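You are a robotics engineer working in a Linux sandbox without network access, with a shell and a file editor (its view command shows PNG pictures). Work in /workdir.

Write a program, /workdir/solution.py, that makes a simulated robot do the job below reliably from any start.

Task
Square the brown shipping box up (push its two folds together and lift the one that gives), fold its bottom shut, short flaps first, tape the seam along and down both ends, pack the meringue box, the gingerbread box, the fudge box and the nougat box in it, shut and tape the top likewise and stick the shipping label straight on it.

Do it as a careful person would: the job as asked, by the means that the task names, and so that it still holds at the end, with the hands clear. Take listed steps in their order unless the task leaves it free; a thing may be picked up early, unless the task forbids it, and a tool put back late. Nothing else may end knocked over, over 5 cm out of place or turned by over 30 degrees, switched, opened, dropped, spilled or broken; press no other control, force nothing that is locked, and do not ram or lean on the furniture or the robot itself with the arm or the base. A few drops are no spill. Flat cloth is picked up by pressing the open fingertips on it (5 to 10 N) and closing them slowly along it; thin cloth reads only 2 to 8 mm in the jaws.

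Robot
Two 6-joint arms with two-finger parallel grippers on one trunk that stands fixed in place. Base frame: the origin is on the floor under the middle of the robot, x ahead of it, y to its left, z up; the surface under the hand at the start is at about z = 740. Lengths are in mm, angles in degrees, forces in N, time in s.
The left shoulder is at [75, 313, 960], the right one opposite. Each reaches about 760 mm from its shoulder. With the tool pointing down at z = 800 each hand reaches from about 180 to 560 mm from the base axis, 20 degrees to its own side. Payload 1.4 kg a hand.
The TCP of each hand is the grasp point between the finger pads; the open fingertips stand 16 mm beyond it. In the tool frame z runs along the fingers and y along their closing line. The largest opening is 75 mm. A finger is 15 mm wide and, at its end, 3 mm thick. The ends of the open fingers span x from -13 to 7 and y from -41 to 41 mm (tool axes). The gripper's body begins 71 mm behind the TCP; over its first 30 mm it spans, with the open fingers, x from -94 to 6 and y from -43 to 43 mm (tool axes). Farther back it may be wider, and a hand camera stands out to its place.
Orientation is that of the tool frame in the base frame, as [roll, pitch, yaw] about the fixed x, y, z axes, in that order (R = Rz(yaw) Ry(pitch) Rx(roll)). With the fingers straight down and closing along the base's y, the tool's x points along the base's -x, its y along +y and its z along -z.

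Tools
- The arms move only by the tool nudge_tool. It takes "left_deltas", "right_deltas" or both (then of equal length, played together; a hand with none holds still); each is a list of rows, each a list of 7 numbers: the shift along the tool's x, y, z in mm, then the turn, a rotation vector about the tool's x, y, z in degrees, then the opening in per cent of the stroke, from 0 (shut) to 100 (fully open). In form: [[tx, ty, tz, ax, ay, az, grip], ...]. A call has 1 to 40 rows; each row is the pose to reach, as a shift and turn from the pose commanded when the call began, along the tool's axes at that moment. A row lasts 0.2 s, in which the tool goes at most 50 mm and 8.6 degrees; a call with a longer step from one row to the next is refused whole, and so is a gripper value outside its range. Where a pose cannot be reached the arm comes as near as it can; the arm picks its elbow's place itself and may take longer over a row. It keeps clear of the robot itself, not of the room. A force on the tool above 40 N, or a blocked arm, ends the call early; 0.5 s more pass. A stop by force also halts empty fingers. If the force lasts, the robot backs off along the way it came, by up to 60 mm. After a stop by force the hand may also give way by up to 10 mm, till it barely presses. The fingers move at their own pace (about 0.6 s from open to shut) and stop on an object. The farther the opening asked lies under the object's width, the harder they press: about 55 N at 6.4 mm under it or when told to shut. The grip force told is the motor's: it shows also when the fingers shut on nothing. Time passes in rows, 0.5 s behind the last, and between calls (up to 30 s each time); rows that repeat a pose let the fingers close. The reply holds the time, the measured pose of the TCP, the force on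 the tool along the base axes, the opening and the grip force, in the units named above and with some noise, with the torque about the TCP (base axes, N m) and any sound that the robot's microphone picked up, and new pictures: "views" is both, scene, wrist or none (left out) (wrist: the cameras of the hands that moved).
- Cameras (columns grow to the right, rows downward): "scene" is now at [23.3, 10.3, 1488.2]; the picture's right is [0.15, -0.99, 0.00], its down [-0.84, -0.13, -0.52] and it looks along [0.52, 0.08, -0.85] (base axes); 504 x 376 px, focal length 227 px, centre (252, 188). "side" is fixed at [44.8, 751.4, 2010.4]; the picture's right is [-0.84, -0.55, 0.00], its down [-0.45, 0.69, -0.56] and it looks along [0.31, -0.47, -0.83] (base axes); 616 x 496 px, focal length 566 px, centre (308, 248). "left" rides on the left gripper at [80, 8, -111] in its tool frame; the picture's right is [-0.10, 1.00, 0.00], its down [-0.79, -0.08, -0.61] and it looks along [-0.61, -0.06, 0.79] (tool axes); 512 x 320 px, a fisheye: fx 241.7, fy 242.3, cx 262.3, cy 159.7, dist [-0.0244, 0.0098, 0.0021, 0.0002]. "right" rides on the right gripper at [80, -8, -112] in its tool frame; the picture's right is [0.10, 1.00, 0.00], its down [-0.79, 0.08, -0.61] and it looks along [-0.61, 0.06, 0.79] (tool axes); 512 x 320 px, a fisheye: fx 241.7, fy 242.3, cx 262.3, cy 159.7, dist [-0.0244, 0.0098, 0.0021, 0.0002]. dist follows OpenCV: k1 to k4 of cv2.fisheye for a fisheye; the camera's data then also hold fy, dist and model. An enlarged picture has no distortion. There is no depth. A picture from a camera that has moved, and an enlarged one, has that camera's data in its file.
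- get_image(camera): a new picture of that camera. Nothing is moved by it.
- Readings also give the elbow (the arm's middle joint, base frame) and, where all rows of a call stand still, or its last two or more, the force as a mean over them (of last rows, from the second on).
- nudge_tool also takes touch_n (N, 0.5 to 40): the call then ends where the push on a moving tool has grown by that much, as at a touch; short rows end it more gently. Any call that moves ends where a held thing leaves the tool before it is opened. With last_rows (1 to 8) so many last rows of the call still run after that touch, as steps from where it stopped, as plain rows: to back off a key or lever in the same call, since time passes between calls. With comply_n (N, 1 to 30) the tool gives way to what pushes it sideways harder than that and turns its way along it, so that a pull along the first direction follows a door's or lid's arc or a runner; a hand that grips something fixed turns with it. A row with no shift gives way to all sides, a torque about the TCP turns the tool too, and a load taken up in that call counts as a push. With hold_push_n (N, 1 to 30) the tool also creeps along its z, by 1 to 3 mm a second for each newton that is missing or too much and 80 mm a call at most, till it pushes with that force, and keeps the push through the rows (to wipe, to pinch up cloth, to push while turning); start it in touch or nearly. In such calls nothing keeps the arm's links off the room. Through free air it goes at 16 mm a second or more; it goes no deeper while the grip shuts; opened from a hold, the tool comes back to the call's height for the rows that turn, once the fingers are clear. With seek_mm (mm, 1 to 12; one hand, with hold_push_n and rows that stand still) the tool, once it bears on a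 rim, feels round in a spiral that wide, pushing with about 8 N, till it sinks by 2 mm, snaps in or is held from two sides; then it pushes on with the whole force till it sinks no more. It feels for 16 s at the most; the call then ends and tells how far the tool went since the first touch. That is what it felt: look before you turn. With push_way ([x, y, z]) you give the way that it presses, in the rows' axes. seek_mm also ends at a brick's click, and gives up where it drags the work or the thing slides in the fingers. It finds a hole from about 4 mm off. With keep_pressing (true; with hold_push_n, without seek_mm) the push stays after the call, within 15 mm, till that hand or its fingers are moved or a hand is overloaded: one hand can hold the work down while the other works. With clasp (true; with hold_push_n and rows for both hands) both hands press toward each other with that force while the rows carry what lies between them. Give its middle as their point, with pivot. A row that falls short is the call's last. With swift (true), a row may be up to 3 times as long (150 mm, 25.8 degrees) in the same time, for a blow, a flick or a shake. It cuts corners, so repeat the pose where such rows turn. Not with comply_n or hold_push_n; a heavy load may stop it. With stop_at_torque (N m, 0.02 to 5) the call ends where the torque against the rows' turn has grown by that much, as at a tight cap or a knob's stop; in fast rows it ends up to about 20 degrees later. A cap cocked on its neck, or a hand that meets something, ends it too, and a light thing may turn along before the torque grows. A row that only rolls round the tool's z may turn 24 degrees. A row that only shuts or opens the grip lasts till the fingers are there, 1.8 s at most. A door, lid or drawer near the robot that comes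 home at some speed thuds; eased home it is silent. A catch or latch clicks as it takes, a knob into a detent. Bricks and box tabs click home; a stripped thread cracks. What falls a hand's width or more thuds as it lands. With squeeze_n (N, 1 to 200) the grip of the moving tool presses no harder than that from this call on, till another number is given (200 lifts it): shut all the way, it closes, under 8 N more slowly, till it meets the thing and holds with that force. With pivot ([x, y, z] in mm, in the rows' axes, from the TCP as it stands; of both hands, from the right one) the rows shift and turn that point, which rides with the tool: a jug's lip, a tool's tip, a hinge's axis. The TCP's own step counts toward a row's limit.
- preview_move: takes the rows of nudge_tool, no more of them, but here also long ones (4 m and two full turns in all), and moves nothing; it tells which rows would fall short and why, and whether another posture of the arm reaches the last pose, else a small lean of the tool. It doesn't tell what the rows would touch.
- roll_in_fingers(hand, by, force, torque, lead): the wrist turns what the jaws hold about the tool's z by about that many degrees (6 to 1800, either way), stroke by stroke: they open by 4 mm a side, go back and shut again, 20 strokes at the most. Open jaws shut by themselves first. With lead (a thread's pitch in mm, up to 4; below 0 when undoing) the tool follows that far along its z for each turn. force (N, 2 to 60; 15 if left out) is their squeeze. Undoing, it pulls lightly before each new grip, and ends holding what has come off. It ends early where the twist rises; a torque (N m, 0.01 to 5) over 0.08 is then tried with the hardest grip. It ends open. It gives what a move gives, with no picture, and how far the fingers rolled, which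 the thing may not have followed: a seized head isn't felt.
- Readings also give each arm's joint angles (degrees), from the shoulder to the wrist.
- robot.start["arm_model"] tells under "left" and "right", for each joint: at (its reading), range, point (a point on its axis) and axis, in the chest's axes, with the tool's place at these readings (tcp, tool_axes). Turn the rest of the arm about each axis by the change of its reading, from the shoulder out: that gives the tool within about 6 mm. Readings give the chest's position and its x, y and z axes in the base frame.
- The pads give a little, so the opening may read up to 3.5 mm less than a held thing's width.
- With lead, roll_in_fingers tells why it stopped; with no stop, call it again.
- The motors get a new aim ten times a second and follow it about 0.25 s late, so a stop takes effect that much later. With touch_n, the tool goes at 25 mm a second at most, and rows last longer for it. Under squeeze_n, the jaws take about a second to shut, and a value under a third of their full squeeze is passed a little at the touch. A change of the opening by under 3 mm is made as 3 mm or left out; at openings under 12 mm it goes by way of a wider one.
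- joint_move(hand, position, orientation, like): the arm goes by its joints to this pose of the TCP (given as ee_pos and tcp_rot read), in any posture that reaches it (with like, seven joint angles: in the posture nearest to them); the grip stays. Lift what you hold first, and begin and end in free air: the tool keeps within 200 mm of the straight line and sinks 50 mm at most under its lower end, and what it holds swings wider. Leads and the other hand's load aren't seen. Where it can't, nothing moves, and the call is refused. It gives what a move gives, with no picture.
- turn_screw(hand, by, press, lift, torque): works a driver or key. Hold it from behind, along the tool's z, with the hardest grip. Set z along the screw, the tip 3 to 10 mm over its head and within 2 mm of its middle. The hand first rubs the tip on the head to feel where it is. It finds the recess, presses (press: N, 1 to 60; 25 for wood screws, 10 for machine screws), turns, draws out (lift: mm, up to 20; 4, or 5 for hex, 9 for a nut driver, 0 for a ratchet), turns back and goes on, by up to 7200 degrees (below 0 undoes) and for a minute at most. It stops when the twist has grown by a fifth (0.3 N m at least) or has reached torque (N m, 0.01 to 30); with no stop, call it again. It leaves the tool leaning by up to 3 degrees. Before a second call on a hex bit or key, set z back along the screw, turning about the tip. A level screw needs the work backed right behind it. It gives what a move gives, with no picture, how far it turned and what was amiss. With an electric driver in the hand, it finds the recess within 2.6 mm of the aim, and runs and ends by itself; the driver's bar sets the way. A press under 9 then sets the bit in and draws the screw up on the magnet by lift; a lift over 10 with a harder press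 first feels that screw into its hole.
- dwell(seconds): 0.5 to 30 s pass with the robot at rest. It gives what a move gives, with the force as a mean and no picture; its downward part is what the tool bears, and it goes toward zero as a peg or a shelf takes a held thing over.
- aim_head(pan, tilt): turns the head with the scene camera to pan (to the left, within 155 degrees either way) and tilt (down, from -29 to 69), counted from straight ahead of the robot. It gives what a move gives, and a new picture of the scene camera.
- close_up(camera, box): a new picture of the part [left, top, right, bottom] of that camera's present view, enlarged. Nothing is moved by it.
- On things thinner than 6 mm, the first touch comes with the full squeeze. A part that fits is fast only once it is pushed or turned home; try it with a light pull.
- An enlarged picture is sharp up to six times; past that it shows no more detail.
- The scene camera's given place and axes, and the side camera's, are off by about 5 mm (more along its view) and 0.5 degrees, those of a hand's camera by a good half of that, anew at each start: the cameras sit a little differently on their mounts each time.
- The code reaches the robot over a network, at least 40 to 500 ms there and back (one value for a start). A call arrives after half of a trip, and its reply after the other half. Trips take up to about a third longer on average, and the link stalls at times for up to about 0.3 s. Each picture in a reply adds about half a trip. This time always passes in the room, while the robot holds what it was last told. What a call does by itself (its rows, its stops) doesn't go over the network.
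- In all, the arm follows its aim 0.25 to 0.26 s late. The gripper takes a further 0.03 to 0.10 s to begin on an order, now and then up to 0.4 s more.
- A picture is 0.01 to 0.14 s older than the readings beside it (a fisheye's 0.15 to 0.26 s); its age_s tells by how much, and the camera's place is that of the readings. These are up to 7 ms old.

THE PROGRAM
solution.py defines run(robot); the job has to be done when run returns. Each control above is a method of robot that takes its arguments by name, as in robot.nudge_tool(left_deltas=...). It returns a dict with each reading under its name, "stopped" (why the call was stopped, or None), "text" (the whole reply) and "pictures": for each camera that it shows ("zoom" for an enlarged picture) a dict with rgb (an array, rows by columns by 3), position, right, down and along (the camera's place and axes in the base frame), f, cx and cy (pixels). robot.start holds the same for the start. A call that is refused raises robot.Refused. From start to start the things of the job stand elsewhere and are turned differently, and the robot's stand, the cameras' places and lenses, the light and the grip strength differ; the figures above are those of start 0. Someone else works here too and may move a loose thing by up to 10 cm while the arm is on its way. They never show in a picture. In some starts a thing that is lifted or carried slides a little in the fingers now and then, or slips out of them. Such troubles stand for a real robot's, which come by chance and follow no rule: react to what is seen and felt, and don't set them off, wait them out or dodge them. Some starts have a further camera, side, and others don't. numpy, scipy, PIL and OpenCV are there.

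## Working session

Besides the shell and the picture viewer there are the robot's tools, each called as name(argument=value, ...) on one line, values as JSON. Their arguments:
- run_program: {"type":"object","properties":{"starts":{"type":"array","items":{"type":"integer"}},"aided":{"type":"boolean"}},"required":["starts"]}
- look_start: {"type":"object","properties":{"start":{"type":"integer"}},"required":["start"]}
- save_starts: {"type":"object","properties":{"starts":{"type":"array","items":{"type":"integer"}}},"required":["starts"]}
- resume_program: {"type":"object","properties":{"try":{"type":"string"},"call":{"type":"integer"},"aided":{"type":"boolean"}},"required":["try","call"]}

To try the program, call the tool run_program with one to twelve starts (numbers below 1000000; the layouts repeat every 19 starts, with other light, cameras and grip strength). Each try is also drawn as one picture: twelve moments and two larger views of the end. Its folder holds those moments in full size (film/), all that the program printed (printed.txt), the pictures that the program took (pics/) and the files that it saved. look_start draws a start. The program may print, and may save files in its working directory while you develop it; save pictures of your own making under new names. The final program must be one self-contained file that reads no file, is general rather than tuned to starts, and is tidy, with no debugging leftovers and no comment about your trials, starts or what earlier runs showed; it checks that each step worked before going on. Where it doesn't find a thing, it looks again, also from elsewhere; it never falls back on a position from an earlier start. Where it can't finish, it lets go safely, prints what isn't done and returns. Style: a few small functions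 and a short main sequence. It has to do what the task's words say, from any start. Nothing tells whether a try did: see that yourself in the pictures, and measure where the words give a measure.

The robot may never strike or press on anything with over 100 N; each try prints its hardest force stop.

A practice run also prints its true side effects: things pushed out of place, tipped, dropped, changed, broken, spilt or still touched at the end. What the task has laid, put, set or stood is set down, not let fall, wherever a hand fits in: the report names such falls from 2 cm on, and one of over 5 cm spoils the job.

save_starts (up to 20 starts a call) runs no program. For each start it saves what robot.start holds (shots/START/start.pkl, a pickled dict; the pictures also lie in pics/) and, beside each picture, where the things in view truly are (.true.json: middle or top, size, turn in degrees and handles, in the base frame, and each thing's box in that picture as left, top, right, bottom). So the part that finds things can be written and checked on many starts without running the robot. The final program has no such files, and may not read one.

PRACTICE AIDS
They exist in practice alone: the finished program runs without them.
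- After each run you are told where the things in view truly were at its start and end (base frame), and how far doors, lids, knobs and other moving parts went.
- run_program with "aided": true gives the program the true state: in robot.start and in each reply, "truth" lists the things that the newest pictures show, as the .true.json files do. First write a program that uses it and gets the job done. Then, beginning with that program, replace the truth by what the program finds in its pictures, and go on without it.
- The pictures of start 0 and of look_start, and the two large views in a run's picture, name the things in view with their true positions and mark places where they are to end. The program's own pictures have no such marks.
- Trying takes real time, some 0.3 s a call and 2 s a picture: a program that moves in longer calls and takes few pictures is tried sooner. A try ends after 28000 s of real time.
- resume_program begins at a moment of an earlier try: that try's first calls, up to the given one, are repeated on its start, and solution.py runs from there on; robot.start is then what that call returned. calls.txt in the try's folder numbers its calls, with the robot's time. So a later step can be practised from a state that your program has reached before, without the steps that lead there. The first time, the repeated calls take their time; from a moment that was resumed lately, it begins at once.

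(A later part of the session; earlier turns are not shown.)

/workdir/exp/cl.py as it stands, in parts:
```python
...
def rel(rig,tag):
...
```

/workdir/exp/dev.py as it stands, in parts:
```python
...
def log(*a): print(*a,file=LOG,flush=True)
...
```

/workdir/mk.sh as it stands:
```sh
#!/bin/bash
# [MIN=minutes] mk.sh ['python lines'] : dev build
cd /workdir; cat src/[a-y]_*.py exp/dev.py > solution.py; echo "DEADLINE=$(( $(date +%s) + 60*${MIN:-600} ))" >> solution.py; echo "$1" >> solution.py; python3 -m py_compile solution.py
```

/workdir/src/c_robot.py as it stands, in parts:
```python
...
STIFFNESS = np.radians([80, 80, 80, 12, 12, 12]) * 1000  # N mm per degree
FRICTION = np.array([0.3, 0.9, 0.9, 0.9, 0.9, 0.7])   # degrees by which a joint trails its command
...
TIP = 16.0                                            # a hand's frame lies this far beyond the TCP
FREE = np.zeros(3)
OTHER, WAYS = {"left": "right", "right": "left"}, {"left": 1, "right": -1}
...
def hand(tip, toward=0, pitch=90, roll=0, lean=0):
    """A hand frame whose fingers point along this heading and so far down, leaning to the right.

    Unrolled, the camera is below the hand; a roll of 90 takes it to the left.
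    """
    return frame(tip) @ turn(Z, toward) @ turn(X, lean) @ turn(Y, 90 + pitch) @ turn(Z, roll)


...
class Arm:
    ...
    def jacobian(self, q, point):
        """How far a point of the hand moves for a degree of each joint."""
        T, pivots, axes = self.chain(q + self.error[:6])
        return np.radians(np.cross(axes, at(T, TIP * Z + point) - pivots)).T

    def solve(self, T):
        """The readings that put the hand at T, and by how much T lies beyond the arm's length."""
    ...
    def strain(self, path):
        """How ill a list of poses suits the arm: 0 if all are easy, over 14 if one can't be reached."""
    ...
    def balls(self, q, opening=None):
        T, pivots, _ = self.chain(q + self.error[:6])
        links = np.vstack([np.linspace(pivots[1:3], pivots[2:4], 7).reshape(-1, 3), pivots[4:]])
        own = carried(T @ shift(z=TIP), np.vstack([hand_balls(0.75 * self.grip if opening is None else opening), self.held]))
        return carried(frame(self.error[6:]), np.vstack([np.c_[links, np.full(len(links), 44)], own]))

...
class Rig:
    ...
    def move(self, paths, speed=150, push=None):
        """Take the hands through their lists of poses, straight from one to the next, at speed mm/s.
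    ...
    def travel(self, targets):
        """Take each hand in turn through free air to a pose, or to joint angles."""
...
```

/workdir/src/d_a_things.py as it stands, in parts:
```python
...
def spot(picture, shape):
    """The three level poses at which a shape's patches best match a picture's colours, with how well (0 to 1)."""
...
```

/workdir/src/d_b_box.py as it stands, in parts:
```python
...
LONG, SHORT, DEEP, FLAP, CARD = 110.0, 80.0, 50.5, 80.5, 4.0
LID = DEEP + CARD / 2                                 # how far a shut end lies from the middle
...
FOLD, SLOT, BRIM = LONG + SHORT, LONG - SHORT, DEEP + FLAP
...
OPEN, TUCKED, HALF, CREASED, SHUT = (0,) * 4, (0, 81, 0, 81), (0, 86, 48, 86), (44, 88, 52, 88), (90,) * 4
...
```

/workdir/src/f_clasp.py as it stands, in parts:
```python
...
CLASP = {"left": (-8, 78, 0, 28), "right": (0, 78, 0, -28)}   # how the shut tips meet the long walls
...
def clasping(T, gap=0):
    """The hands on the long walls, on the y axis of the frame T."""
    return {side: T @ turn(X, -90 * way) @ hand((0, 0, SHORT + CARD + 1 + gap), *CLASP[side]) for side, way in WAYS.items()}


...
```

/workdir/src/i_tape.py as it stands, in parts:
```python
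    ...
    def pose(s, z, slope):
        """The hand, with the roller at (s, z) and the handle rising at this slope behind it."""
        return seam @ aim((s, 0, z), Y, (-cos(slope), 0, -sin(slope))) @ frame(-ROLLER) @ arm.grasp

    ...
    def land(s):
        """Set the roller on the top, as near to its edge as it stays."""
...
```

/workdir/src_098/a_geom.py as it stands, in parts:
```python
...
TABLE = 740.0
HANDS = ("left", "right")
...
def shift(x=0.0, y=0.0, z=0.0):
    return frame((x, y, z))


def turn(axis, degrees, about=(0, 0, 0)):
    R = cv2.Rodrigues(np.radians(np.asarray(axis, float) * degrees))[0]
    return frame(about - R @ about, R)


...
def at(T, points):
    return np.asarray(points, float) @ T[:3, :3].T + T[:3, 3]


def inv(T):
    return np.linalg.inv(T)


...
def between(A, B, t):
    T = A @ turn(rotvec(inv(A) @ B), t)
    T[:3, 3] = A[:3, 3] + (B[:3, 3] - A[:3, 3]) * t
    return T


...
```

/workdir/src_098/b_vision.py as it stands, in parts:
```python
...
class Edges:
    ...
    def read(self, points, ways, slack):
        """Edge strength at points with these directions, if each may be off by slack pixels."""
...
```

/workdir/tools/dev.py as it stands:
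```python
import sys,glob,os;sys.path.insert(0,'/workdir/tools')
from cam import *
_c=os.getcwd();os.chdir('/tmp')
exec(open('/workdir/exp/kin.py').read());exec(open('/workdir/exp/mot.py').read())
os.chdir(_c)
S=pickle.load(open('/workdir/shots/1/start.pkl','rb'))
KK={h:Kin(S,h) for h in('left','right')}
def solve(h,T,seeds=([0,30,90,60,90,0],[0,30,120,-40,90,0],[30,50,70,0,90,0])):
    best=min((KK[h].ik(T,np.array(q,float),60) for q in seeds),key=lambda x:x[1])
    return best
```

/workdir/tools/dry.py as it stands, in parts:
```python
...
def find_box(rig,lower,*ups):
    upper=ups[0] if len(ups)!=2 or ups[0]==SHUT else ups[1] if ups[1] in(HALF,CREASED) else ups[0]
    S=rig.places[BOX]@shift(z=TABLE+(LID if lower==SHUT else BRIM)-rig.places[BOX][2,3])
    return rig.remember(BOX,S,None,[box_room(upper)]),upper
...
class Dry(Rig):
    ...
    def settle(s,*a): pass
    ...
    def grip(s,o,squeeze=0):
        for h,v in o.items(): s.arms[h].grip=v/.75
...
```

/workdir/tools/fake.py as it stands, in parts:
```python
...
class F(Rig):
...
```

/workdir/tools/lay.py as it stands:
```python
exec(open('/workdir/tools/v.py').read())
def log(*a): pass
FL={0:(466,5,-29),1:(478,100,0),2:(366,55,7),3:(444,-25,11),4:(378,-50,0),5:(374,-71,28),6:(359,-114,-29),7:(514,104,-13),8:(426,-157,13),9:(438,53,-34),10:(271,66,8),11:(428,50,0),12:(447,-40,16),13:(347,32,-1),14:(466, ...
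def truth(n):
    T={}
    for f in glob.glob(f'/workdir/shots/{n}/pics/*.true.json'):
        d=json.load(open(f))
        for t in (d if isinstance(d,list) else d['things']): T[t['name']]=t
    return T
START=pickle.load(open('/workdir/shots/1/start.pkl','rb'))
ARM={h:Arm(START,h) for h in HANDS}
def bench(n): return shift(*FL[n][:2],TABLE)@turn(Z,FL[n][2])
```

```bash
cd /workdir; cat >> exp/cl.py <<'EOF'
def dist(rig,tag):
    L,R=rig.pose('left')[:3,3],rig.pose('right')[:3,3];H=inv(rig.hold_)
    log('  ',tag,'d=%.1f'%np.linalg.norm(L-R),'L',at(H,L),'R',at(H,R),'e',[rig.arms[h].told-rig.arms[h].read for h in HANDS])
def cl3(rig):
    seat,_=find_box(rig,OPEN,SHUT)
    def carry(T,force,speed=30): rig.move(clasping(T),speed,{side:-way*force*T[:3,1]+rig.arms[side].trim for side,way in WAYS.items()})
    hold=rig.hold_=seat@turn(Z,-90);first=True
    for op,N,l,r in ((0,7,(-8,78,0,28),(0,78,0,-28)),(0,7,(-35,90,0,45),(35,90,0,-45)),(0,7,(-35,90,0,35),(35,90,0,-35))):
        CLASP.update(left=l,right=r);log('try',op,N,l,r,[round(rig.arms[h].strain(T)) for h,T in clasping(hold).items()])
        for h,T in clasping(hold).items():
            a=rig.arms[h];J=hold[:3,:3].T@a.jacobian(a.solve(T)[0],FREE);log(h,a.solve(T)[0],'\n',J*np.degrees(1/STIFFNESS)@J.T,'\n',J*FRICTION)
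        rig.grip(dict.fromkeys(HANDS,op))
        if first: rig.travel({side:shift(z=70)@T for side,T in clasping(hold,35).items()});first=False
        rig.move(clasping(hold,16),100);rig.settle(*HANDS);dist(rig,'free')
        for f in (0,2,4,6,7): carry(hold,f);dist(rig,'f%d'%f)
        for z in (8,16,24,32):
            carry(hold@shift(z=z),N);dist(rig,'z%d'%z)
        rel(rig,'up')
        carry(hold,N);carry(hold,0,60);rig.move(clasping(hold,16),100)
EOF
./mk.sh "$(cat exp/cl.py)"'
RESUME=("098_start2",9);LAST=9;TRIES=1;NOPIC[0]=True;_steps[9]=("cl",cl3)'
```

```text
(no output)
```

resume_program(try="098_start2", call=549, aided=true)

```text
start 2: the program ran to its end; ended at 1258 s after 60 calls; force stops 0; side effects: none; picture: runs/105_start2/film.png
truly, at the start (base frame, mm): meringue box middle [299.0, 331.0, 761.0], turned 21.0 degrees; brown shipping box inside top [312.0, 129.0, 823.0], turned -83.0 degrees; gingerbread box middle [307.0, 452.0, 757.0], turned -174.0 degrees; fudge box middle [294.0, -393.0, 755.0], turned -6.0 degrees; nougat box middle [421.0, -422.0, 754.0], turned -126.0 degrees; shipping label middle [443.0, 361.0, 815.0], turned -109.0 degrees; label feeder middle [467.0, 353.0, 777.0], turned -109.0 degrees; brown shipping box left wall middle [352.0, 164.0, 748.0], turned to 2.0 degrees (shut 90.0, open 0.0); brown shipping box left top flap middle [439.0, 174.0, 748.0], turned to 0.0 degrees (shut 90.0, open 0.0); brown shipping box left bottom flap middle [266.0, 154.0, 748.0], turned to 0.0 degrees (shut 90.0, open 0.0); red tape gun middle [415.0, -233.0, 769.0], turned -13.0 degrees; short toadstool stem middle [348.0, -620.0, 777.0], turned -90.0 degrees; brown shipping box front top flap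 middle [447.0, 145.0, 742.0], turned to 0.0 degrees (shut 90.0, open 0.0); brown shipping box front bottom flap middle [265.0, 124.0, 742.0], turned to 0.0 degrees (shut 90.0, open 0.0); chocolate fir middle [448.0, -620.0, 795.0], turned -90.0 degrees; tall toadstool stem middle [398.0, -670.0, 788.0], turned -90.0 degrees
truly, at the end (base frame, mm): brown shipping box middle [414.0, -79.0, 871.0], turned -22.0 degrees; meringue box middle [299.0, 331.0, 761.0], turned 21.0 degrees; brown shipping box inside top [445.0, -3.0, 916.0], turned -22.0 degrees; gingerbread box middle [307.0, 452.0, 757.0], turned -174.0 degrees; fudge box middle [294.0, -393.0, 755.0], turned -6.0 degrees; nougat box middle [421.0, -422.0, 754.0], turned -126.0 degrees; shipping label middle [443.0, 361.0, 815.0], turned -109.0 degrees; brown shipping box back wall middle [478.0, 71.0, 871.0], turned to 91.0 degrees (shut 90.0, open 0.0); brown shipping box front bottom flap middle [430.0, -42.0, 922.0], turned to 89.9 degrees (shut 90.0, open 0.0); brown shipping box back bottom flap middle [463.0, 34.0, 922.0], turned to 89.9 degrees (shut 90.0, open 0.0); brown shipping box back top flap middle [478.0, 71.0, 780.0], turned to 1.0 degrees (shut 90.0, open 0.0); brown shipping box front top flap middle [414.0, -79.0, 780.0], turned to 0.2 degrees (shut 90.0, open 0.0); brown shipping box left bottom flap middle [380.0, 22.0, 918.0], turned to 89.7 degrees (shut 90.0, open 0.0); brown shipping box left wall middle [343.0, 38.0, 871.0], turned to 89.0 degrees (shut 90.0, open 0.0); red tape gun middle [414.0, -235.0, 769.0], turned -15.0 degrees; brown shipping box left top flap middle [343.0, 38.0, 784.0], turned to 0.0 degrees (shut 90.0, open 0.0)
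truly, parts that move: brown shipping box left wall turns from 90 (shut) to 0 (open) degrees: 2 at the start, 2 to 89 on the way, 89 at the end; brown shipping box left top flap turns from 90 (shut) to 0 (open) degrees: 0 at the start, 0 to 0 on the way, 0 at the end; brown shipping box left bottom flap turns from 90 (shut) to 0 (open) degrees: 0 at the start, 0 to 90 on the way, 89.7 at the end; brown shipping box front top flap turns from 90 (shut) to 0 (open) degrees: 0 at the start, 0 to 0.9 on the way, 0.2 at the end; brown shipping box front bottom flap turns from 90 (shut) to 0 (open) degrees: 0 at the start, 0 to 90.1 on the way, 89.9 at the end; brown shipping box back wall turns from 90 (shut) to 0 (open) degrees: 91 at the start, 91 to 91 on the way, 91 at the end; brown shipping box back bottom flap turns from 90 (shut) to 0 (open) degrees: 90.3 at the start, 89.9 to 90.3 on the way, 89.9 at the end; brown shipping box right bottom flap turns from 90 (shut) to 0 (open) degrees: 90 at the start, 89.7 to 90 on the way, 89.7 at the end
```

```bash
cd /workdir; cat runs/105*/log.txt
```

```text
== 9 cl3 call 549 t=1153 20:44 cpu 0
search (90, 90, 90, 90) [441.3  -5.7 871. ] 66.8 0.46 0.91 (90, 90, 90, 90):1.46
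flaps (90, 90, 90, 90) [441.3  -5.8 871. ] 66.8 0.46
try 0 7 (-8, 78, 0, 28) (0, 78, 0, -28) [0, 0]
left [ 8.2 53.3 70.  49.3 25.  -5.8] 
 [[ 2.9  1.   0.8]
 [ 1.   3.6 -1. ]
 [ 0.8 -1.   5.1]] 
 [[-0.2 -1.4 -3.8 -2.5 -0.1 -0.1]
 [-2.4 -0.4 -1.  -0.6  1.3 -0.3]
 [ 0.  -6.6 -3.3  0.4 -2.5  0.5]]
right [ 12.7  19.  140.4 -33.4  54.6  56.4] 
 [[ 5.7 -0.1  1.6]
 [-0.1  1.9  2.3]
 [ 1.6  2.3  5.5]] 
 [[-1.8 -1.2 -4.3 -1.7  2.6 -0. ]
 [ 1.3 -0.8 -3.1 -1.2 -0.6  0.3]
 [ 0.  -6.  -4.6 -2.4 -1.2  0.5]]
   free d=200.5 L [-0.6 99.7  0.5] R [   1.4 -100.7    2.3] e [array([ 0.4, -0.5, -0.9,  0.3, -1.3, -0.7]), array([ 0.3,  0.8, -0.7,  1.2, -0.7, -0.3])]
   f0 d=169.3 L [ -2.3  83.5 -12.3] R [ -1.5 -85.3  -0.1] e [array([ 0.5, -2. ,  0.5, -0.6, -0.4,  0.8]), array([ 0.7,  0.8, -0.9, -1.3,  0.9,  0.7])]
   f2 d=166.9 L [ -2.1  81.8 -11.7] R [  0.  -84.7  -0. ] e [array([ 0.9, -1.7,  0.3,  0.3, -1.1,  0.7]), array([ 0.9,  0.7, -1.1, -1.8,  0.1,  0.9])]
   f4 d=166.0 L [ -2.5  80.9 -11.6] R [  0.  -84.7  -0. ] e [array([ 1.5, -1.7,  0.3,  0.6, -1.9,  0.8]), array([ 1.3,  0.6, -1.4, -2.5, -0.2,  1.1])]
   f6 d=164.4 L [ -2.1  80.  -10.6] R [ -0.2 -84.   -0.1] e [array([ 2.1, -1.6,  0.4,  1.1, -2.6,  1. ]), array([ 1.5,  0.4, -1.5, -3.2, -0.6,  1.2])]
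   f7 d=164.4 L [ -2.3  80.  -11. ] R [ -0.2 -84.   -0.1] e [array([ 2.4, -1.5,  0.4,  1.4, -3. ,  1.1]), array([ 1.7,  0.4, -1.7, -3.6, -0.8,  1.3])]
   z8 d=164.3 L [-1.6 80.2 -2.1] R [ -0.9 -83.9   5.8] e [array([ 2.4, -2.2, -0.1,  1.7, -3. ,  1.2]), array([ 1.6, -1.7, -1.9, -1.2, -0.9,  1.3])]
   z16 d=164.4 L [-2.8 79.9  5.2] R [ -1.4 -84.3  12.6] e [array([ 2.4, -2. , -0.6,  1.8, -3. ,  1.2]), array([ 1.6, -1.8, -2.2, -0.8, -0.9,  1.3])]
   z24 d=164.5 L [-2.1 80.  11.7] R [ -1.3 -84.2  21.3] e [array([ 2.4, -2.3, -0.4,  1.8, -3. ,  1.2]), array([ 1.6, -1.7, -2.2, -0.8, -0.9,  1.3])]
   z32 d=164.6 L [-1.8 80.1 20.9] R [ -1.5 -84.3  28.3] e [array([ 2.4, -2.1, -0.5,  1.9, -3. ,  1.2]), array([ 1.6, -1.8, -2.2, -0.7, -0.9,  1.2])]
up box [442.9  -3.9 872. ] tilt 0 -23.0 L [-2.2 77.8 19.9] R [ -2.7 -86.6  27.3] z 892.0 899.0 [array([ 2.,  5., -5.]), array([-3., -8., -6.])]
try 0 7 (-35, 90, 0, 45) (35, 90, 0, -45) [0, 0]
left [ 11.9  36.7  90.8  26.5  39.2 -11.5] 
 [[ 4.5  1.5  1.9]
 [ 1.5  4.4 -1. ]
 [ 1.9 -1.   4.7]] 
 [[-0.2 -1.4 -4.7 -3.1  0.5 -0.2]
 [-2.4 -0.3 -0.9 -0.6  2.1 -0.4]
 [ 0.  -6.8 -4.3 -0.7 -1.9  0.3]]
right [ 23.3   8.4 139.1 -19.5  78.8  31.4] 
 [[ 5.6 -0.1  2.7]
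 [-0.1  3.6  3.7]
 [ 2.7  3.7  6.4]] 
 [[-1.8 -1.  -3.8 -1.9  2.5 -0.2]
 [ 1.3 -1.  -4.  -2.  -1.3  0.4]
 [ 0.  -6.2 -5.6 -2.8 -0.6  0.3]]
   free d=200.7 L [ -0.8 101.1  -0.6] R [  2.6 -99.6   2. ] e [array([ 0.5, -0. , -0.9,  0.4, -0.8,  0.5]), array([ 0.2,  0.9, -0.7,  1.1,  0.9, -0.4])]
   f0 d=170.5 L [-0.1 85.6 -0.4] R [  0.  -84.9   0.1] e [array([ 0.4, -1.7,  0.8, -1.2,  0.8,  0.9]), array([ 0.7,  1.1, -1.1,  0.9,  0.9,  0.7])]
   f2 d=164.9 L [-0.8 82.1 -1.3] R [ -0.1 -82.8   1.4] e [array([ 0.7, -1.6,  0.6, -0.4, -0.5,  0.8]), array([ 0.9,  0.8, -1.2, -0.3,  0.1,  0.7])]
   f4 d=163.9 L [-0.9 81.3 -1.3] R [  0.  -82.7   1. ] e [array([ 1.2, -1.6,  0.6, -0. , -1.8,  1.1]), array([ 1.2,  0.6, -1.5, -1.5, -0.7,  1. ])]
   f6 d=162.9 L [-0.8 81.1 -0.3] R [ -0.2 -81.8   1.6] e [array([ 1.9, -1.5,  0.7,  0.3, -3. ,  1.4]), array([ 1.5,  0.6, -1.8, -2.7, -1.5,  1.3])]
   f7 d=162.0 L [-1.  80.2 -0.7] R [ -0.2 -81.8   1.6] e [array([ 2.1, -1.5,  0.7,  0.6, -3.6,  1.5]), array([ 1.7,  0.5, -2. , -3.3, -1.9,  1.5])]
   z8 d=162.1 L [-3.5 80.   2.8] R [ -1.4 -82.    6.1] e [array([ 2.1, -1.9, -1.3,  2.1, -3.7,  1.5]), array([ 1.6, -1.7, -2. , -3.2, -1.9,  1.5])]
   z16 d=162.6 L [-2.8 80.1  9.9] R [ -1.7 -82.4  13.4] e [array([ 2.1, -2.2, -1.1,  2. , -3.7,  1.5]), array([ 1.6, -1.7, -2.2, -3. , -1.9,  1.5])]
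   z24 d=162.6 L [-3.  80.1 17.8] R [ -1.8 -82.5  22.1] e [array([ 2.1, -2.1, -1.2,  2. , -3.7,  1.5]), array([ 1.6, -1.5, -2.2, -3. , -1.9,  1.5])]
   z32 d=163.0 L [-3.6 80.  26.5] R [ -2.3 -83.   27.8] e [array([ 2.1, -1.9, -1.4,  2. , -3.7,  1.5]), array([ 1.6, -1.7, -2.2, -3.2, -1.9,  1.5])]
up box [439.9  -2.9 897. ] tilt 0 -23.0 L [-0.8 78.   0.5] R [ -0.2 -85.    1.8] z 898.0 899.0 [array([ 2.,  5., -6.]), array([-2., -7., -7.])]
try 0 7 (-35, 90, 0, 35) (35, 90, 0, -35) [0, 0]
left [  9.7  44.   82.1  36.4  28.9 -19.7] 
 [[ 3.7  1.3  1.2]
 [ 1.3  4.  -1.1]
 [ 1.2 -1.1  4.8]] 
 [[-0.2 -1.4 -4.3 -2.8  0.3 -0.3]
 [-2.4 -0.3 -1.  -0.6  1.7 -0.3]
 [ 0.  -6.7 -3.8 -0.2 -2.3  0.4]]
right [ 18.6  12.3 143.  -32.7  66.8  30.5] 
 [[ 5.8 -0.2  2.4]
 [-0.2  2.7  3.1]
 [ 2.4  3.1  6.3]] 
 [[-1.8 -1.1 -4.1 -1.7  2.6 -0.3]
 [ 1.3 -0.9 -3.6 -1.6 -1.   0.3]
 [ 0.  -6.1 -5.3 -2.8 -0.8  0.4]]
   free d=201.3 L [ -0.6 100.6  -1.5] R [   0.3 -100.7   -0.7] e [array([-0.4, -0.5, -1.1, -0.3,  0.7,  0.6]), array([ 0.2, -0.5, -1. , -0.1,  0.5, -0.6])]
   f0 d=171.8 L [ -4.9  84.9 -11.6] R [  1.2 -86.6  -2.5] e [array([ 0.4, -2. ,  0.9, -1.2,  1.2,  1.3]), array([ 0.7,  1. , -0.9, -1.2,  1.1,  0.7])]
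   f2 d=165.7 L [ -5.8  81.3 -11. ] R [  2.  -83.9   0.2] e [array([ 0.7, -1.6,  0.2, -0. ,  0.1,  0.7]), array([ 0.7,  0.9, -1.1, -1.5,  0.2,  0.7])]
   f4 d=164.8 L [ -5.9  80.4 -10.9] R [  1.7 -83.8   0.3] e [array([ 1.3, -1.6,  0.3,  0.4, -1. ,  0.9]), array([ 1.1,  0.8, -1.5, -2.4, -0.3,  0.9])]
   f6 d=162.8 L [ -6.2  79.4 -11.1] R [  1.8 -82.8   1.2] e [array([ 1.8, -1.5,  0.3,  0.9, -1.9,  1.1]), array([ 1.3,  0.7, -1.7, -3.3, -0.9,  1.2])]
   f7 d=162.9 L [ -6.   79.4 -10. ] R [  2.1 -82.9   1.1] e [array([ 2.2, -1.3,  0.3,  1.2, -2.5,  1.2]), array([ 1.5,  0.7, -1.9, -3.7, -1.3,  1.3])]
   z8 d=162.8 L [-7.4 79.5 -3.8] R [  2.3 -82.7   6.7] e [array([ 2.2, -1.9, -0.7,  1.5, -2.7,  1.2]), array([ 1.5, -1.7, -2.2, -1.5, -1.3,  1.3])]
   z16 d=163.0 L [-6.4 79.7  3.8] R [  2.4 -82.6  16.1] e [array([ 2.2, -2. , -0.7,  1.7, -2.7,  1.2]), array([ 1.5, -1.5, -2.4, -1.1, -1.3,  1.3])]
   z24 d=163.0 L [-6.3 79.8 11.8] R [  2.4 -82.6  23.7] e [array([ 2.2, -2.1, -0.6,  1.6, -2.7,  1.3]), array([ 1.5, -1.5, -2.4, -1.2, -1.3,  1.3])]
   z32 d=163.2 L [-5.6 79.9 20.3] R [  2.1 -82.8  29.6] e [array([ 2.2, -2.1, -0.5,  1.5, -2.7,  1.3]), array([ 1.5, -1.7, -2.4, -1.2, -1.3,  1.3])]
up box [444.6  -3.2 876. ] tilt -1 -23.0 L [-7.  76.4 15.4] R [  0.1 -86.4  24.6] z 891.0 901.0 [array([ 1.,  5., -4.]), array([-3., -7., -6.])]
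```

```bash
cd /workdir; cat >> exp/cl.py <<'EOF'
def cl4(rig):
    seat,_=find_box(rig,OPEN,SHUT)
    def carry(T,force,speed=30): rig.move(clasping(T),speed,{side:-way*force*T[:3,1]+rig.arms[side].trim for side,way in WAYS.items()})
    hold=rig.hold_=seat@turn(Z,-90)@shift(z=15);first=True
    for op,N,l,r in ((0,7,(-8,78,0,28),(0,78,0,-28)),(0,7,(-35,90,0,45),(35,90,0,-45)),(0,7,(0,62,0,4),(-20,62,0,-4))):
        CLASP.update(left=l,right=r);log('try',op,N,l,r,[round(rig.arms[h].strain(T)) for h,T in clasping(hold).items()])
        rig.grip(dict.fromkeys(HANDS,op))
        if first: rig.travel({side:shift(z=70)@T for side,T in clasping(hold,35).items()});first=False
        rig.move(clasping(hold,16),100);rig.move(clasping(hold,5),100);rig.settle(*HANDS);dist(rig,'free')
        for f in (0,7): carry(hold,f);dist(rig,'f%d'%f)
        for z in (-10,-20,-30,-40):
            carry(hold@shift(z=z),N);dist(rig,'z%d'%z)
        rel(rig,'down')
        carry(hold@shift(z=-10),N);dist(rig,'z-10');carry(hold@shift(z=5),N);dist(rig,'z5');rel(rig,'up')
        carry(hold@shift(z=-20),N);carry(hold@shift(z=-20),0,60);rig.move(clasping(hold@shift(z=-20),16),100)
EOF
./mk.sh "$(cat exp/cl.py)"'
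RESUME=("098_start2",9);LAST=9;TRIES=1;NOPIC[0]=True;_steps[9]=("cl",cl4)'
```

```text
(no output)
```

resume_program(try="098_start2", call=549, aided=true)

```text
start 2: the program ran to its end; ended at 1262 s after 61 calls; force stops 0; side effects: none; picture: runs/106_start2/film.png
truly, at the start (base frame, mm): meringue box middle [299.0, 331.0, 761.0], turned 21.0 degrees; brown shipping box inside top [312.0, 129.0, 823.0], turned -83.0 degrees; gingerbread box middle [307.0, 452.0, 757.0], turned -174.0 degrees; fudge box middle [294.0, -393.0, 755.0], turned -6.0 degrees; nougat box middle [421.0, -422.0, 754.0], turned -126.0 degrees; shipping label middle [443.0, 361.0, 815.0], turned -109.0 degrees; label feeder middle [467.0, 353.0, 777.0], turned -109.0 degrees; brown shipping box left wall middle [352.0, 164.0, 748.0], turned to 2.0 degrees (shut 90.0, open 0.0); brown shipping box left top flap middle [439.0, 174.0, 748.0], turned to 0.0 degrees (shut 90.0, open 0.0); brown shipping box left bottom flap middle [266.0, 154.0, 748.0], turned to 0.0 degrees (shut 90.0, open 0.0); red tape gun middle [415.0, -233.0, 769.0], turned -13.0 degrees; short toadstool stem middle [348.0, -620.0, 777.0], turned -90.0 degrees; brown shipping box front top flap middle [447.0, 145.0, 742.0], turned to 0.0 degrees (shut 90.0, open 0.0); brown shipping box front bottom flap middle [265.0, 124.0, 742.0], turned to 0.0 degrees (shut 90.0, open 0.0); chocolate fir middle [448.0, -620.0, 795.0], turned -90.0 degrees; tall toadstool stem middle [398.0, -670.0, 788.0], turned -90.0 degrees
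truly, at the end (base frame, mm): brown shipping box middle [407.0, -75.0, 871.0], turned -25.0 degrees; meringue box middle [299.0, 331.0, 761.0], turned 21.0 degrees; brown shipping box inside top [442.0, -1.0, 916.0], turned -25.0 degrees; gingerbread box middle [307.0, 452.0, 757.0], turned -174.0 degrees; fudge box middle [294.0, -393.0, 755.0], turned -6.0 degrees; nougat box middle [421.0, -422.0, 754.0], turned -126.0 degrees; shipping label middle [443.0, 361.0, 815.0], turned -109.0 degrees; brown shipping box back wall middle [479.0, 72.0, 871.0], turned to 91.0 degrees (shut 90.0, open 0.0); brown shipping box front top flap middle [407.0, -75.0, 780.0], turned to 0.4 degrees (shut 90.0, open 0.0); brown shipping box back bottom flap middle [462.0, 35.0, 922.0], turned to 89.8 degrees (shut 90.0, open 0.0); brown shipping box back top flap middle [480.0, 72.0, 780.0], turned to -0.7 degrees (shut 90.0, open 0.0); brown shipping box front bottom flap middle [424.0, -38.0, 922.0], turned to 89.9 degrees (shut 90.0, open 0.0); brown shipping box left bottom flap middle [379.0, 28.0, 918.0], turned to 89.7 degrees (shut 90.0, open 0.0); brown shipping box left wall middle [342.0, 46.0, 871.0], turned to 89.0 degrees (shut 90.0, open 0.0); red tape gun middle [414.0, -235.0, 769.0], turned -15.0 degrees; brown shipping box left top flap middle [342.0, 46.0, 784.0], turned to 0.0 degrees (shut 90.0, open 0.0)
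truly, parts that move: brown shipping box left wall turns from 90 (shut) to 0 (open) degrees: 2 at the start, 2 to 89 on the way, 89 at the end; brown shipping box left top flap turns from 90 (shut) to 0 (open) degrees: 0 at the start, 0 to 0 on the way, 0 at the end; brown shipping box left bottom flap turns from 90 (shut) to 0 (open) degrees: 0 at the start, 0 to 90 on the way, 89.7 at the end; brown shipping box front top flap turns from 90 (shut) to 0 (open) degrees: 0 at the start, -2.8 to 0.9 on the way, 0.4 at the end; brown shipping box front bottom flap turns from 90 (shut) to 0 (open) degrees: 0 at the start, 0 to 90.1 on the way, 89.9 at the end; brown shipping box back bottom flap turns from 90 (shut) to 0 (open) degrees: 90.3 at the start, 89.8 to 90.3 on the way, 89.8 at the end; brown shipping box back wall turns from 90 (shut) to 0 (open) degrees: 91 at the start, 91 to 91 on the way, 91 at the end; brown shipping box right bottom flap turns from 90 (shut) to 0 (open) degrees: 90 at the start, 89.7 to 90 on the way, 89.7 at the end
```

```bash
cd /workdir; cut -c1-150 runs/106*/log.txt
```

```text
== 9 cl4 call 549 t=1153 20:48 cpu 0
search (90, 90, 90, 90) [441.3  -5.7 871. ] 66.8 0.46 0.91 (90, 90, 90, 90):1.46
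flaps (90, 90, 90, 90) [441.3  -5.8 871. ] 66.8 0.46
try 0 7 (-8, 78, 0, 28) (0, 78, 0, -28) [0, 0]
   free d=180.5 L [-1.4 89.8  1.4] R [ -0.1 -90.6  -1.8] e [array([ 0.3,  1.6,  0.2,  0.5, -0.3, -0.5]), array([ 0.1, -1.2,  0.6,  1.5,  0.6,  0.5])]
   f0 d=172.0 L [ 0.8 86.9 -1.1] R [  2.  -85.1   2.4] e [array([ 0.5, -0.8,  0.7, -1.1,  0.1,  1. ]), array([ 1. ,  0.9, -0.8, -0. ,  1.2,  0.9])]
   f7 d=163.8 L [ 0.2 81.7 -1.9] R [ -0.5 -82.1   2.6] e [array([ 2.2, -0.7,  0.7,  0.7, -2.7,  1.4]), array([ 1.6,  0.5, -1.6, -2.4, -0.2,  1.1])]
   z-10 d=164.8 L [ 0.5 81.7 -6.7] R [ -1.9 -83.1  -7.1] e [array([ 2.2,  1.5,  1.2, -0.1, -2.7,  1.4]), array([ 1.6,  0.8, -0.3, -2.8, -0.2,  1. ])]
   z-20 d=164.5 L [  1.   81.9 -16.3] R [ -2.4 -82.6 -18.5] e [array([ 2.2,  1.5,  1.3, -0.1, -2.7,  1.4]), array([ 1.5,  0.6, -0.1, -3.2, -0.2,  1. ]
   z-30 d=164.9 L [  1.7  82.  -26.4] R [ -2.7 -82.8 -28. ] e [array([ 2.2,  1.6,  1.2,  0.2, -2.7,  1.4]), array([ 1.5,  0.7, -0.2, -3.3, -0.2,  0.9]
   z-40 d=164.2 L [  1.   81.1 -36.9] R [ -3.2 -83.1 -39.4] e [array([ 2.1,  1.5,  1.2, -0. , -2.7,  1.4]), array([ 1.5,  0.5, -0.2, -3.4, -0.2,  0.9]
down box [443.   -2.6 871. ] tilt 1 -23.0 L [  1.5  77.5 -21.9] R [ -3.3 -86.7 -24.5] z 849.0 847.0 [array([3., 6., 4.]), array([-2., -6.,  5.])]
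   z-10 d=164.8 L [ -0.6  81.5 -19.1] R [ -3.2 -83.1 -10.5] e [array([ 2.2, -2. , -0.5,  2.1, -2.7,  1.4]), array([ 1.5, -1.6, -2.4, -0.2, -0.2,  1. ]
   z5 d=164.9 L [-1.  81.4 -4.6] R [ -2.7 -83.3   3.7] e [array([ 2.2, -1.9, -0.8,  2.2, -2.7,  1.4]), array([ 1.5, -1.5, -2.1, -1. , -0.4,  1. ])]
up box [442.9  -2.9 871. ] tilt 0 -23.0 L [-1.  78.2 10.4] R [ -3.4 -86.5  18.7] z 881.0 890.0 [array([ 2.,  5., -5.]), array([-3., -7., -7.])]
try 0 7 (-35, 90, 0, 45) (35, 90, 0, -45) [0, 0]
   free d=179.6 L [ 0.3 90.7  0.9] R [ -0.9 -89.   -0.3] e [array([ 0.3, -1.8,  1. , -1.4,  0.8,  1. ]), array([ 0.5, -0.7,  0.8, -1.4, -0.6, -0.3])]
   f0 d=174.5 L [ 0.8 87.4  0.5] R [  1.1 -87.1  -1.5] e [array([ 0.5, -2. ,  1.1, -1.3,  0.9,  1.1]), array([ 0.9,  1.2, -1.4, -1.2,  0.8,  0.8])]
   f7 d=162.7 L [-0.9 80.8  1.6] R [  1.8 -81.9   2.2] e [array([ 2.2, -1.6,  0.9,  0.1, -3.3,  1.7]), array([ 1.8,  0.6, -2.1, -4.7, -1.8,  1.4])]
   z-10 d=162.7 L [-0.  80.9 -1.8] R [  2.9 -81.7  -5.7] e [array([ 2.2,  0.9,  1.2, -0.3, -3.3,  1.6]), array([ 1.8,  0.9, -0.1, -5.3, -2. ,  1.4])]
   z-20 d=162.4 L [ 2.8 82.7 -5.2] R [  4.4 -79.5 -13.7] e [array([ 2.3,  1.6,  1.7, -0.6, -3.5,  1.6]), array([ 1.7,  0.7,  0.1, -4.7, -2.1,  1.4])]
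   z-30 d=162.7 L [  4.1  82.9 -14.8] R [  4.7 -79.6 -22.8] e [array([ 2.3,  1.7,  1.6, -0.2, -3.5,  1.6]), array([ 1.7,  0.9, -0. , -4.6, -2.2,  1.4]
   z-40 d=162.4 L [  5.4  83.1 -25. ] R [  5.1 -79.2 -31.5] e [array([ 2.3,  1.6,  1.6,  0.2, -3.5,  1.5]), array([ 1.7,  1. ,  0. , -4.8, -2.2,  1.4]
down box [445.9  -0.9 871. ] tilt 0 -23.0 L [  3.5  76.9 -10. ] R [  2.5 -85.4 -16.5] z 861.0 855.0 [array([3., 6., 5.]), array([-1., -7.,  6.])]
   z-10 d=162.6 L [ -1.5  80.1 -10.3] R [ -0.1 -82.5 -13.4] e [array([ 2.1, -1.9, -0.8,  1.8, -3.4,  1.6]), array([ 1.5, -1.8, -2.7, -2.3, -2.2,  1.4]
   z5 d=162.5 L [-1.6 80.1  4.2] R [ -1.  -82.4   0.1] e [array([ 2.1, -1.9, -0.8,  1.8, -3.4,  1.6]), array([ 1.4, -1.9, -2.6, -2.4, -2.2,  1.4])]
up box [437.6   0.9 903. ] tilt -4 -23.0 L [  3.9  75.4 -13.1] R [  3.5 -87.1 -17.2] z 890.0 886.0 [array([ 3.,  5., -5.]), array([-3., -5., -7.])]
try 0 7 (0, 62, 0, 4) (-20, 62, 0, -4) [5, 7]
   free d=179.4 L [ 0.6 90.6  0.5] R [  0.8 -88.8   1.2] e [array([ 0. ,  1.5,  0.9, -2.1, -0.7,  1.7]), array([ 0.6,  0.4, -0.6,  0.9,  0.6, -0.5])]
   f0 d=171.0 L [ 2.1 86.1  1.3] R [  2.7 -84.9   2.6] e [array([ 0.7,  1.1,  0.8, -0.5,  0.8,  0.3]), array([ 0.8,  0.4, -0.6,  1.2,  0.6,  0.8])]
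   f7 d=167.6 L [ 1.5 83.5  1.4] R [  2.6 -84.1   3.1] e [array([ 2.7,  1.2,  1. ,  0.9, -0.9, -0.3]), array([ 1.9,  0. , -1.4,  0.2, -0.9,  0.7])]
   z-10 d=167.6 L [ 2.  83.7  0.6] R [  2.9 -83.9   3. ] e [array([ 2.7,  2.4, -0.3, -0.2, -0.1, -0.3]), array([ 1.9,  1.5, -1.8, -1. , -0.9,  0.2])]
UNREACH 1 right 0 [ 15.6  39.9 152.9 -87.2  64.9  94.3]
   z-20 d=167.9 L [ 2.9 87.3  0.1] R [  3.3 -80.6  -0.2] e [array([ 3.1,  3. ,  0.1,  2. ,  0.8, -1.6]), array([ 1.9,  2.5, -1.2, -0.4,  0.1, -1.2])]
UNREACH 2 right 0 [ 15.6  40.8 152.8 -87.7  64.9  94.3]
UNREACH 3 right 0 [ 15.6  41.6 152.6 -88.4  64.9  94.3]
   z-30 d=168.0 L [ 4.3 87.7 -7.9] R [  3.3 -79.9 -18.9] e [array([ 3.1,  3.2,  0.2,  2.3,  0.7, -2.1]), array([ 1.8,  2.4, -0.9, -0.5,  0.1, -2.1])]
   z-40 d=169.4 L [  4.8  87.  -20.6] R [  2.5 -81.1 -41.1] e [array([ 3. ,  2.8,  0.3,  2.1,  0.5, -2.1]), array([ 1.8,  2. , -0.7, -0.6, -0.1, -1.8]
down box [443.1   2.5 871. ] tilt -1 -23.0 L [ 6.6 78.7 -5.7] R [  3.1 -89.4 -26.2] z 865.0 845.0 [array([-3.,  8.,  9.]), array([-2., -8., 12.])]
   z-10 d=168.2 L [  1.6  81.8 -21.3] R [ -2.9 -86.2 -15.6] e [array([ 2.5, -1.8,  1. ,  1. , -2. ,  0.1]), array([ 1.6, -1.7, -0.4, -1.2, -1. ,  0.1]
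   z5 d=168.4 L [ 2.7 83.  -8. ] R [ -1.1 -84.8   6.3] e [array([ 2.6, -2. ,  1.2,  0.4, -2.2,  0.3]), array([ 1.6, -1.8, -0.2,  0.6, -1. ,  0.1])]
up box [440.7  11.7 919. ] tilt -2 -23.0 L [  9.4  67.1 -41.3] R [   5.2 -100.6  -26.8] z 878.0 892.0 [array([ 8.,  4., -8.]), array([-0., -7., -7.])]
```

```bash
cd /workdir
cat tools/fake.py | head -40; cat d.sh; sed -n 1,60p tools/dry.py
```

```text
exec(open('/workdir/tools/lay.py').read())
def log(*a): print('   ',*a)
class F(Rig):
    def __init__(s,cam,pics):
        s.robot=type('R',(),{'start':START});Rig.__init__(s,s.robot);s.camera=cam;s.pics=list(pics)
        for a in s.arms.values(): a.read=PARKED.copy()
    def look(s,*a): return s.pics.pop(0) if len(s.pics)>1 else s.pics[0]
#!/bin/bash
cd /workdir; python3 tools/dry.py 'range(0,19,2)' "$1" > /tmp/d0.txt 2>&1 &  python3 tools/dry.py 'range(1,19,2)' "$1" > /tmp/d1.txt 2>&1; wait; cat /tmp/d0.txt /tmp/d1.txt | sort -n | cut -c1-900
exec(open('/workdir/tools/lay.py').read())
import collections,inspect,os
GUNS={6:(389,-410,18),7:(387,-248,20),8:(486,-410,-6),9:(413,-232,-4),12:(420,-330,0),17:(505,-290,0)}
for n in range(114,124):
    s,r,z,w,q=pickle.load(open(f'/workdir/runs/085_start{n}/out.pkl','rb'))
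    if n%19 in GUNS:
        G=locate(Edges(z[2]),SHAPES[GUN].lines,spot(z[2],SHAPES[GUN])[0][0],(8,8,0,0,0,8),SHAPES[GUN].solids)[0];GUNS[n%19]=(*G[:2,3],heading(G[:3,0]))
EASEL=670
def layout(n):
    T=truth(n);L={}
    for k in SWEETS: L[k]=shift(*T[k]['centre'][:2],TABLE)@turn(Z,T[k]['yaw'])
    L[LABEL]=shift(*T[LABEL]['centre'])@turn(Z,T[LABEL]['yaw']+90)
    g=GUNS.get(n) or (*T['red tape gun']['handles'][0][:2],T['red tape gun']['yaw'])
    L[GUN]=shift(*g[:2],TABLE+29)@turn(Z,g[2]);return L
def dev(*a): pass
def unreach(*a): pass
def check(*a): pass
def confirm(rig,name,*a): return rig.places[name]
def find(rig,name): return rig.places[name]
def find_lying(rig,skews):
    if skews==SKEWS: return rig.places[BOX],(90 if rig.erected else 3)
    if skews[0]==55: rig.erected=True
    return rig.places[BOX],skews[0]
def search(rig,shapes): return (OPEN if OPEN in shapes else 96),rig.places[BOX],None
def find_box(rig,lower,*ups):
    upper=ups[0] if len(ups)!=2 or ups[0]==SHUT else ups[1] if ups[1] in(HALF,CREASED) else ups[0]
    S=rig.places[BOX]@shift(z=TABLE+(LID if lower==SHUT else BRIM)-rig.places[BOX][2,3])
    return rig.remember(BOX,S,None,[box_room(upper)]),upper
def see_gun(rig,side): return rig.pose(side)@inv(rig.arms[side].grasp)
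def tape_gaps(*a): return 0
def label_shows(rig,g,s): return g,0.7
class Dry(Rig):
    def __init__(s,n):
        s.robot=type('R',(),{'start':START});Rig.__init__(s,s.robot);s.erected=False;s.worst={};s.step='';s.notes=[]
        for a in s.arms.values(): a.read=a.goal=a.told=PARKED.copy()
        for k,T in layout(n).items(): s.remember(k,T,SHAPES[k])
        s.remember(BOX,bench(n),lying(3))
    def rest(s,*a): pass
    def take_up(s): pass
    def settle(s,*a): pass
    def bear(s,p,f): s.move(p);return dict.fromkeys(p,np.eye(4))
    def touch(s,p): s.move(p);return dict.fromkeys(p,1)
    def grip(s,o,squeeze=0):
        for h,v in o.items(): s.arms[h].grip=v/.75
    def bad(s,k,v,lim):
        if v<lim:
            f=[f for f in inspect.stack(0) if 'src/' in f.filename and 'c_robot' not in f.filename][0]
            key=(s.step,k)
            if v<s.worst.get(key,(99,))[0]: s.worst[key]=(v,f'{f.function}:{f.lineno}')
    def play(s,commands,**o):
        for i in range(len(next(iter(commands.values())))):
            for h in commands: s.arms[h].read=QS[h].pop(0)
            B={h:a.balls(a.read) for h,a in s.arms.items()}
            for h in commands:
                a=s.arms[h];b=B[h]
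                for k,bl in s.rooms.items():
                    if k not in(BOX,a.thing,s.target) or 0: s.bad(h[0]+'-'+k[:3],clearance(b,bl),6)
                s.bad(h[0]+'-easel',clearance(b,[block(shift(EASEL,0,TABLE)@turn(Y,30),(0,-450,0),(300,450,300))]),0)
                s.bad(h[0]+'-trunk',a.leeway(a.read),5)
                s.bad(h[0]+'-limit',np.minimum(a.read-a.limits[0],a.limits[1]-a.read).min(),2)
```

```bash
cd /workdir; cat > /tmp/s1.py <<'EOF'
exec(open('/workdir/tools/fake.py').read())
g=F(START['pictures']['scene'],[None])
res={h:[] for h in HANDS}
for side,way in WAYS.items():
  for toward in range(-180,180,15):
    for pitch in (62,66,72,80,100,108,115):
      for lean in (-7,0,7):
        w=0
        for cy in (-35,25):
          seat=shift(442,cy,TABLE+BRIM)@turn(Z,67)@turn(Z,-90);spot=shift(417,cy,TABLE+LID)@turn(Z,-23)
          hold=seat@shift(-25,0,-37);land=spot@shift(25,0,39);ab=land@shift(-75)
          def H(T,h): return shift(z=TABLE+h-T[2,3])@T
          for T,gap in ((hold,0),(hold,20),(shift(z=70)@hold,35),(H(between(hold,ab,.6),179),0),(H(ab,179),0),(H(land,139),0),(land,0),(land,20),(shift(z=70)@land,40)):
            P=T@turn(X,-90*way)@hand((0,0,SHORT+CARD+1+gap),toward,pitch,0,lean)
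            a=g.arms[side];w=max(w,a.strain(P)+max(0,TABLE+60-(lambda b:(b[:,2]-b[:,3]).min())(a.balls(a.solve(P)[0],0))))
            if w>25:break
          if w>25:break
        if w<25:
            P=hold@turn(X,-90*way)@hand((0,0,85),toward,pitch,0,lean);q=a.solve(P)[0];J=hold[:3,:3].T@a.jacobian(q,FREE)
            res[side].append((round(w),toward,pitch,lean,q.round().astype(int).tolist(),np.diag(J*np.degrees(1/STIFFNESS)@J.T).round(1).tolist(),P[:3,2].round(2).tolist()))
for h in res:
    print(h)
    for r in sorted(res[h])[:22]: print(r)
EOF
python3 /tmp/s1.py
```

```text
left
(8, 15, 62, 7, [1, 53, 96, 15, 14, 26], [1.9, 2.8, 4.8], [0.05, -0.97, -0.23])
(9, 30, 62, 7, [1, 56, 87, 37, 19, 25], [2.0, 2.8, 5.0], [-0.02, -0.94, -0.33])
(11, 45, 62, 7, [2, 60, 76, 54, 25, 28], [2.3, 2.8, 4.9], [-0.11, -0.91, -0.41])
(12, 0, 62, 7, [0, 53, 107, -22, 8, 39], [2.6, 2.8, 3.9], [0.09, -0.99, -0.11])
(12, 15, 66, 7, [1, 58, 85, 37, 12, 11], [1.7, 2.7, 5.1], [-0.02, -0.98, -0.21])
(13, 0, 66, 7, [1, 56, 94, 14, 7, 13], [1.8, 2.7, 4.8], [0.02, -0.99, -0.11])
(14, 30, 66, 7, [1, 62, 76, 53, 18, 14], [1.9, 2.7, 5.0], [-0.08, -0.95, -0.3])
(20, 45, 66, 7, [2, 66, 67, 67, 23, 20], [2.2, 2.7, 4.9], [-0.16, -0.92, -0.37])
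(20, 60, 62, 0, [1, 61, 76, 57, 25, 41], [2.2, 2.7, 4.9], [-0.13, -0.9, -0.41])
(23, 45, 62, 0, [1, 58, 85, 41, 19, 37], [1.9, 2.7, 5.0], [-0.04, -0.94, -0.33])
(23, 90, 62, -7, [2, 64, 71, 71, 31, 61], [2.6, 2.7, 4.6], [-0.24, -0.85, -0.47])
(24, 60, 62, 7, [2, 66, 65, 70, 30, 32], [2.5, 2.8, 4.8], [-0.21, -0.86, -0.46])
(24, 75, 62, -7, [1, 60, 80, 56, 26, 56], [2.2, 2.7, 4.8], [-0.13, -0.89, -0.43])
right
(0, 30, 115, -7, [14, 36, 124, -24, 25, 21], [5.1, 1.6, 3.9], [0.07, 0.95, -0.31])
(0, 45, 115, -7, [16, 30, 130, -26, 33, 11], [5.7, 1.9, 4.1], [0.15, 0.91, -0.38])
(1, 30, 108, -7, [14, 37, 133, -47, 28, 33], [5.3, 1.5, 3.7], [0.18, 0.95, -0.25])
(4, 15, 100, -7, [13, 46, 137, -73, 29, 59], [5.2, 1.3, 3.5], [0.26, 0.95, -0.16])
(4, 15, 115, -7, [12, 43, 121, -28, 18, 35], [4.4, 1.5, 3.7], [0.0, 0.98, -0.22])
(5, 15, 108, -7, [12, 43, 130, -53, 22, 49], [4.9, 1.5, 3.3], [0.12, 0.97, -0.19])
(5, 135, 115, 7, [36, 23, 156, -67, 74, -56], [4.9, 3.4, 7.5], [0.55, 0.74, -0.38])
(7, 60, 115, -7, [19, 24, 136, -31, 42, 2], [6.1, 2.3, 4.5], [0.25, 0.87, -0.42])
(7, 120, 115, 7, [31, 18, 152, -53, 64, -46], [5.5, 3.3, 6.8], [0.46, 0.78, -0.42])
(11, 0, 100, -7, [12, 51, 134, -79, 26, 77], [4.9, 1.3, 3.2], [0.22, 0.97, -0.12])
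(11, 30, 100, -7, [14, 41, 140, -70, 34, 44], [5.5, 1.4, 3.8], [0.3, 0.94, -0.19])
(11, 30, 115, 0, [13, 40, 124, -32, 18, 22], [4.8, 1.5, 3.6], [0.02, 0.98, -0.21])
(12, 45, 108, -7, [16, 32, 137, -47, 35, 20], [5.7, 1.7, 4.1], [0.24, 0.92, -0.3])
(12, 45, 115, 0, [15, 34, 127, -28, 26, 7], [5.4, 1.7, 3.9], [0.08, 0.95, -0.3])
(14, 75, 115, -7, [23, 20, 142, -38, 51, -7], [6.1, 2.7, 5.2], [0.35, 0.83, -0.44])
(14, 105, 115, 7, [26, 18, 147, -42, 54, -37], [5.9, 3.1, 5.9], [0.35, 0.83, -0.44])
(15, 135, 108, 7, [32, 29, 157, -76, 64, -56], [5.1, 2.7, 7.4], [0.49, 0.82, -0.3])
(16, 0, 108, -7, [12, 51, 127, -66, 18, 71], [4.5, 1.6, 2.9], [0.08, 0.99, -0.12])
(16, 15, 115, 0, [12, 49, 122, -50, 12, 46], [4.3, 1.6, 3.0], [-0.02, 0.99, -0.11])
(16, 60, 115, 0, [17, 28, 133, -29, 34, -3], [5.9, 2.0, 4.2], [0.16, 0.92, -0.37])
(17, 15, 108, 0, [12, 52, 128, -75, 18, 61], [4.7, 1.6, 2.7], [0.1, 0.99, -0.08])
(17, 120, 115, 0, [34, 22, 155, -64, 71, -40], [5.1, 3.3, 7.2], [0.55, 0.75, -0.37])
```

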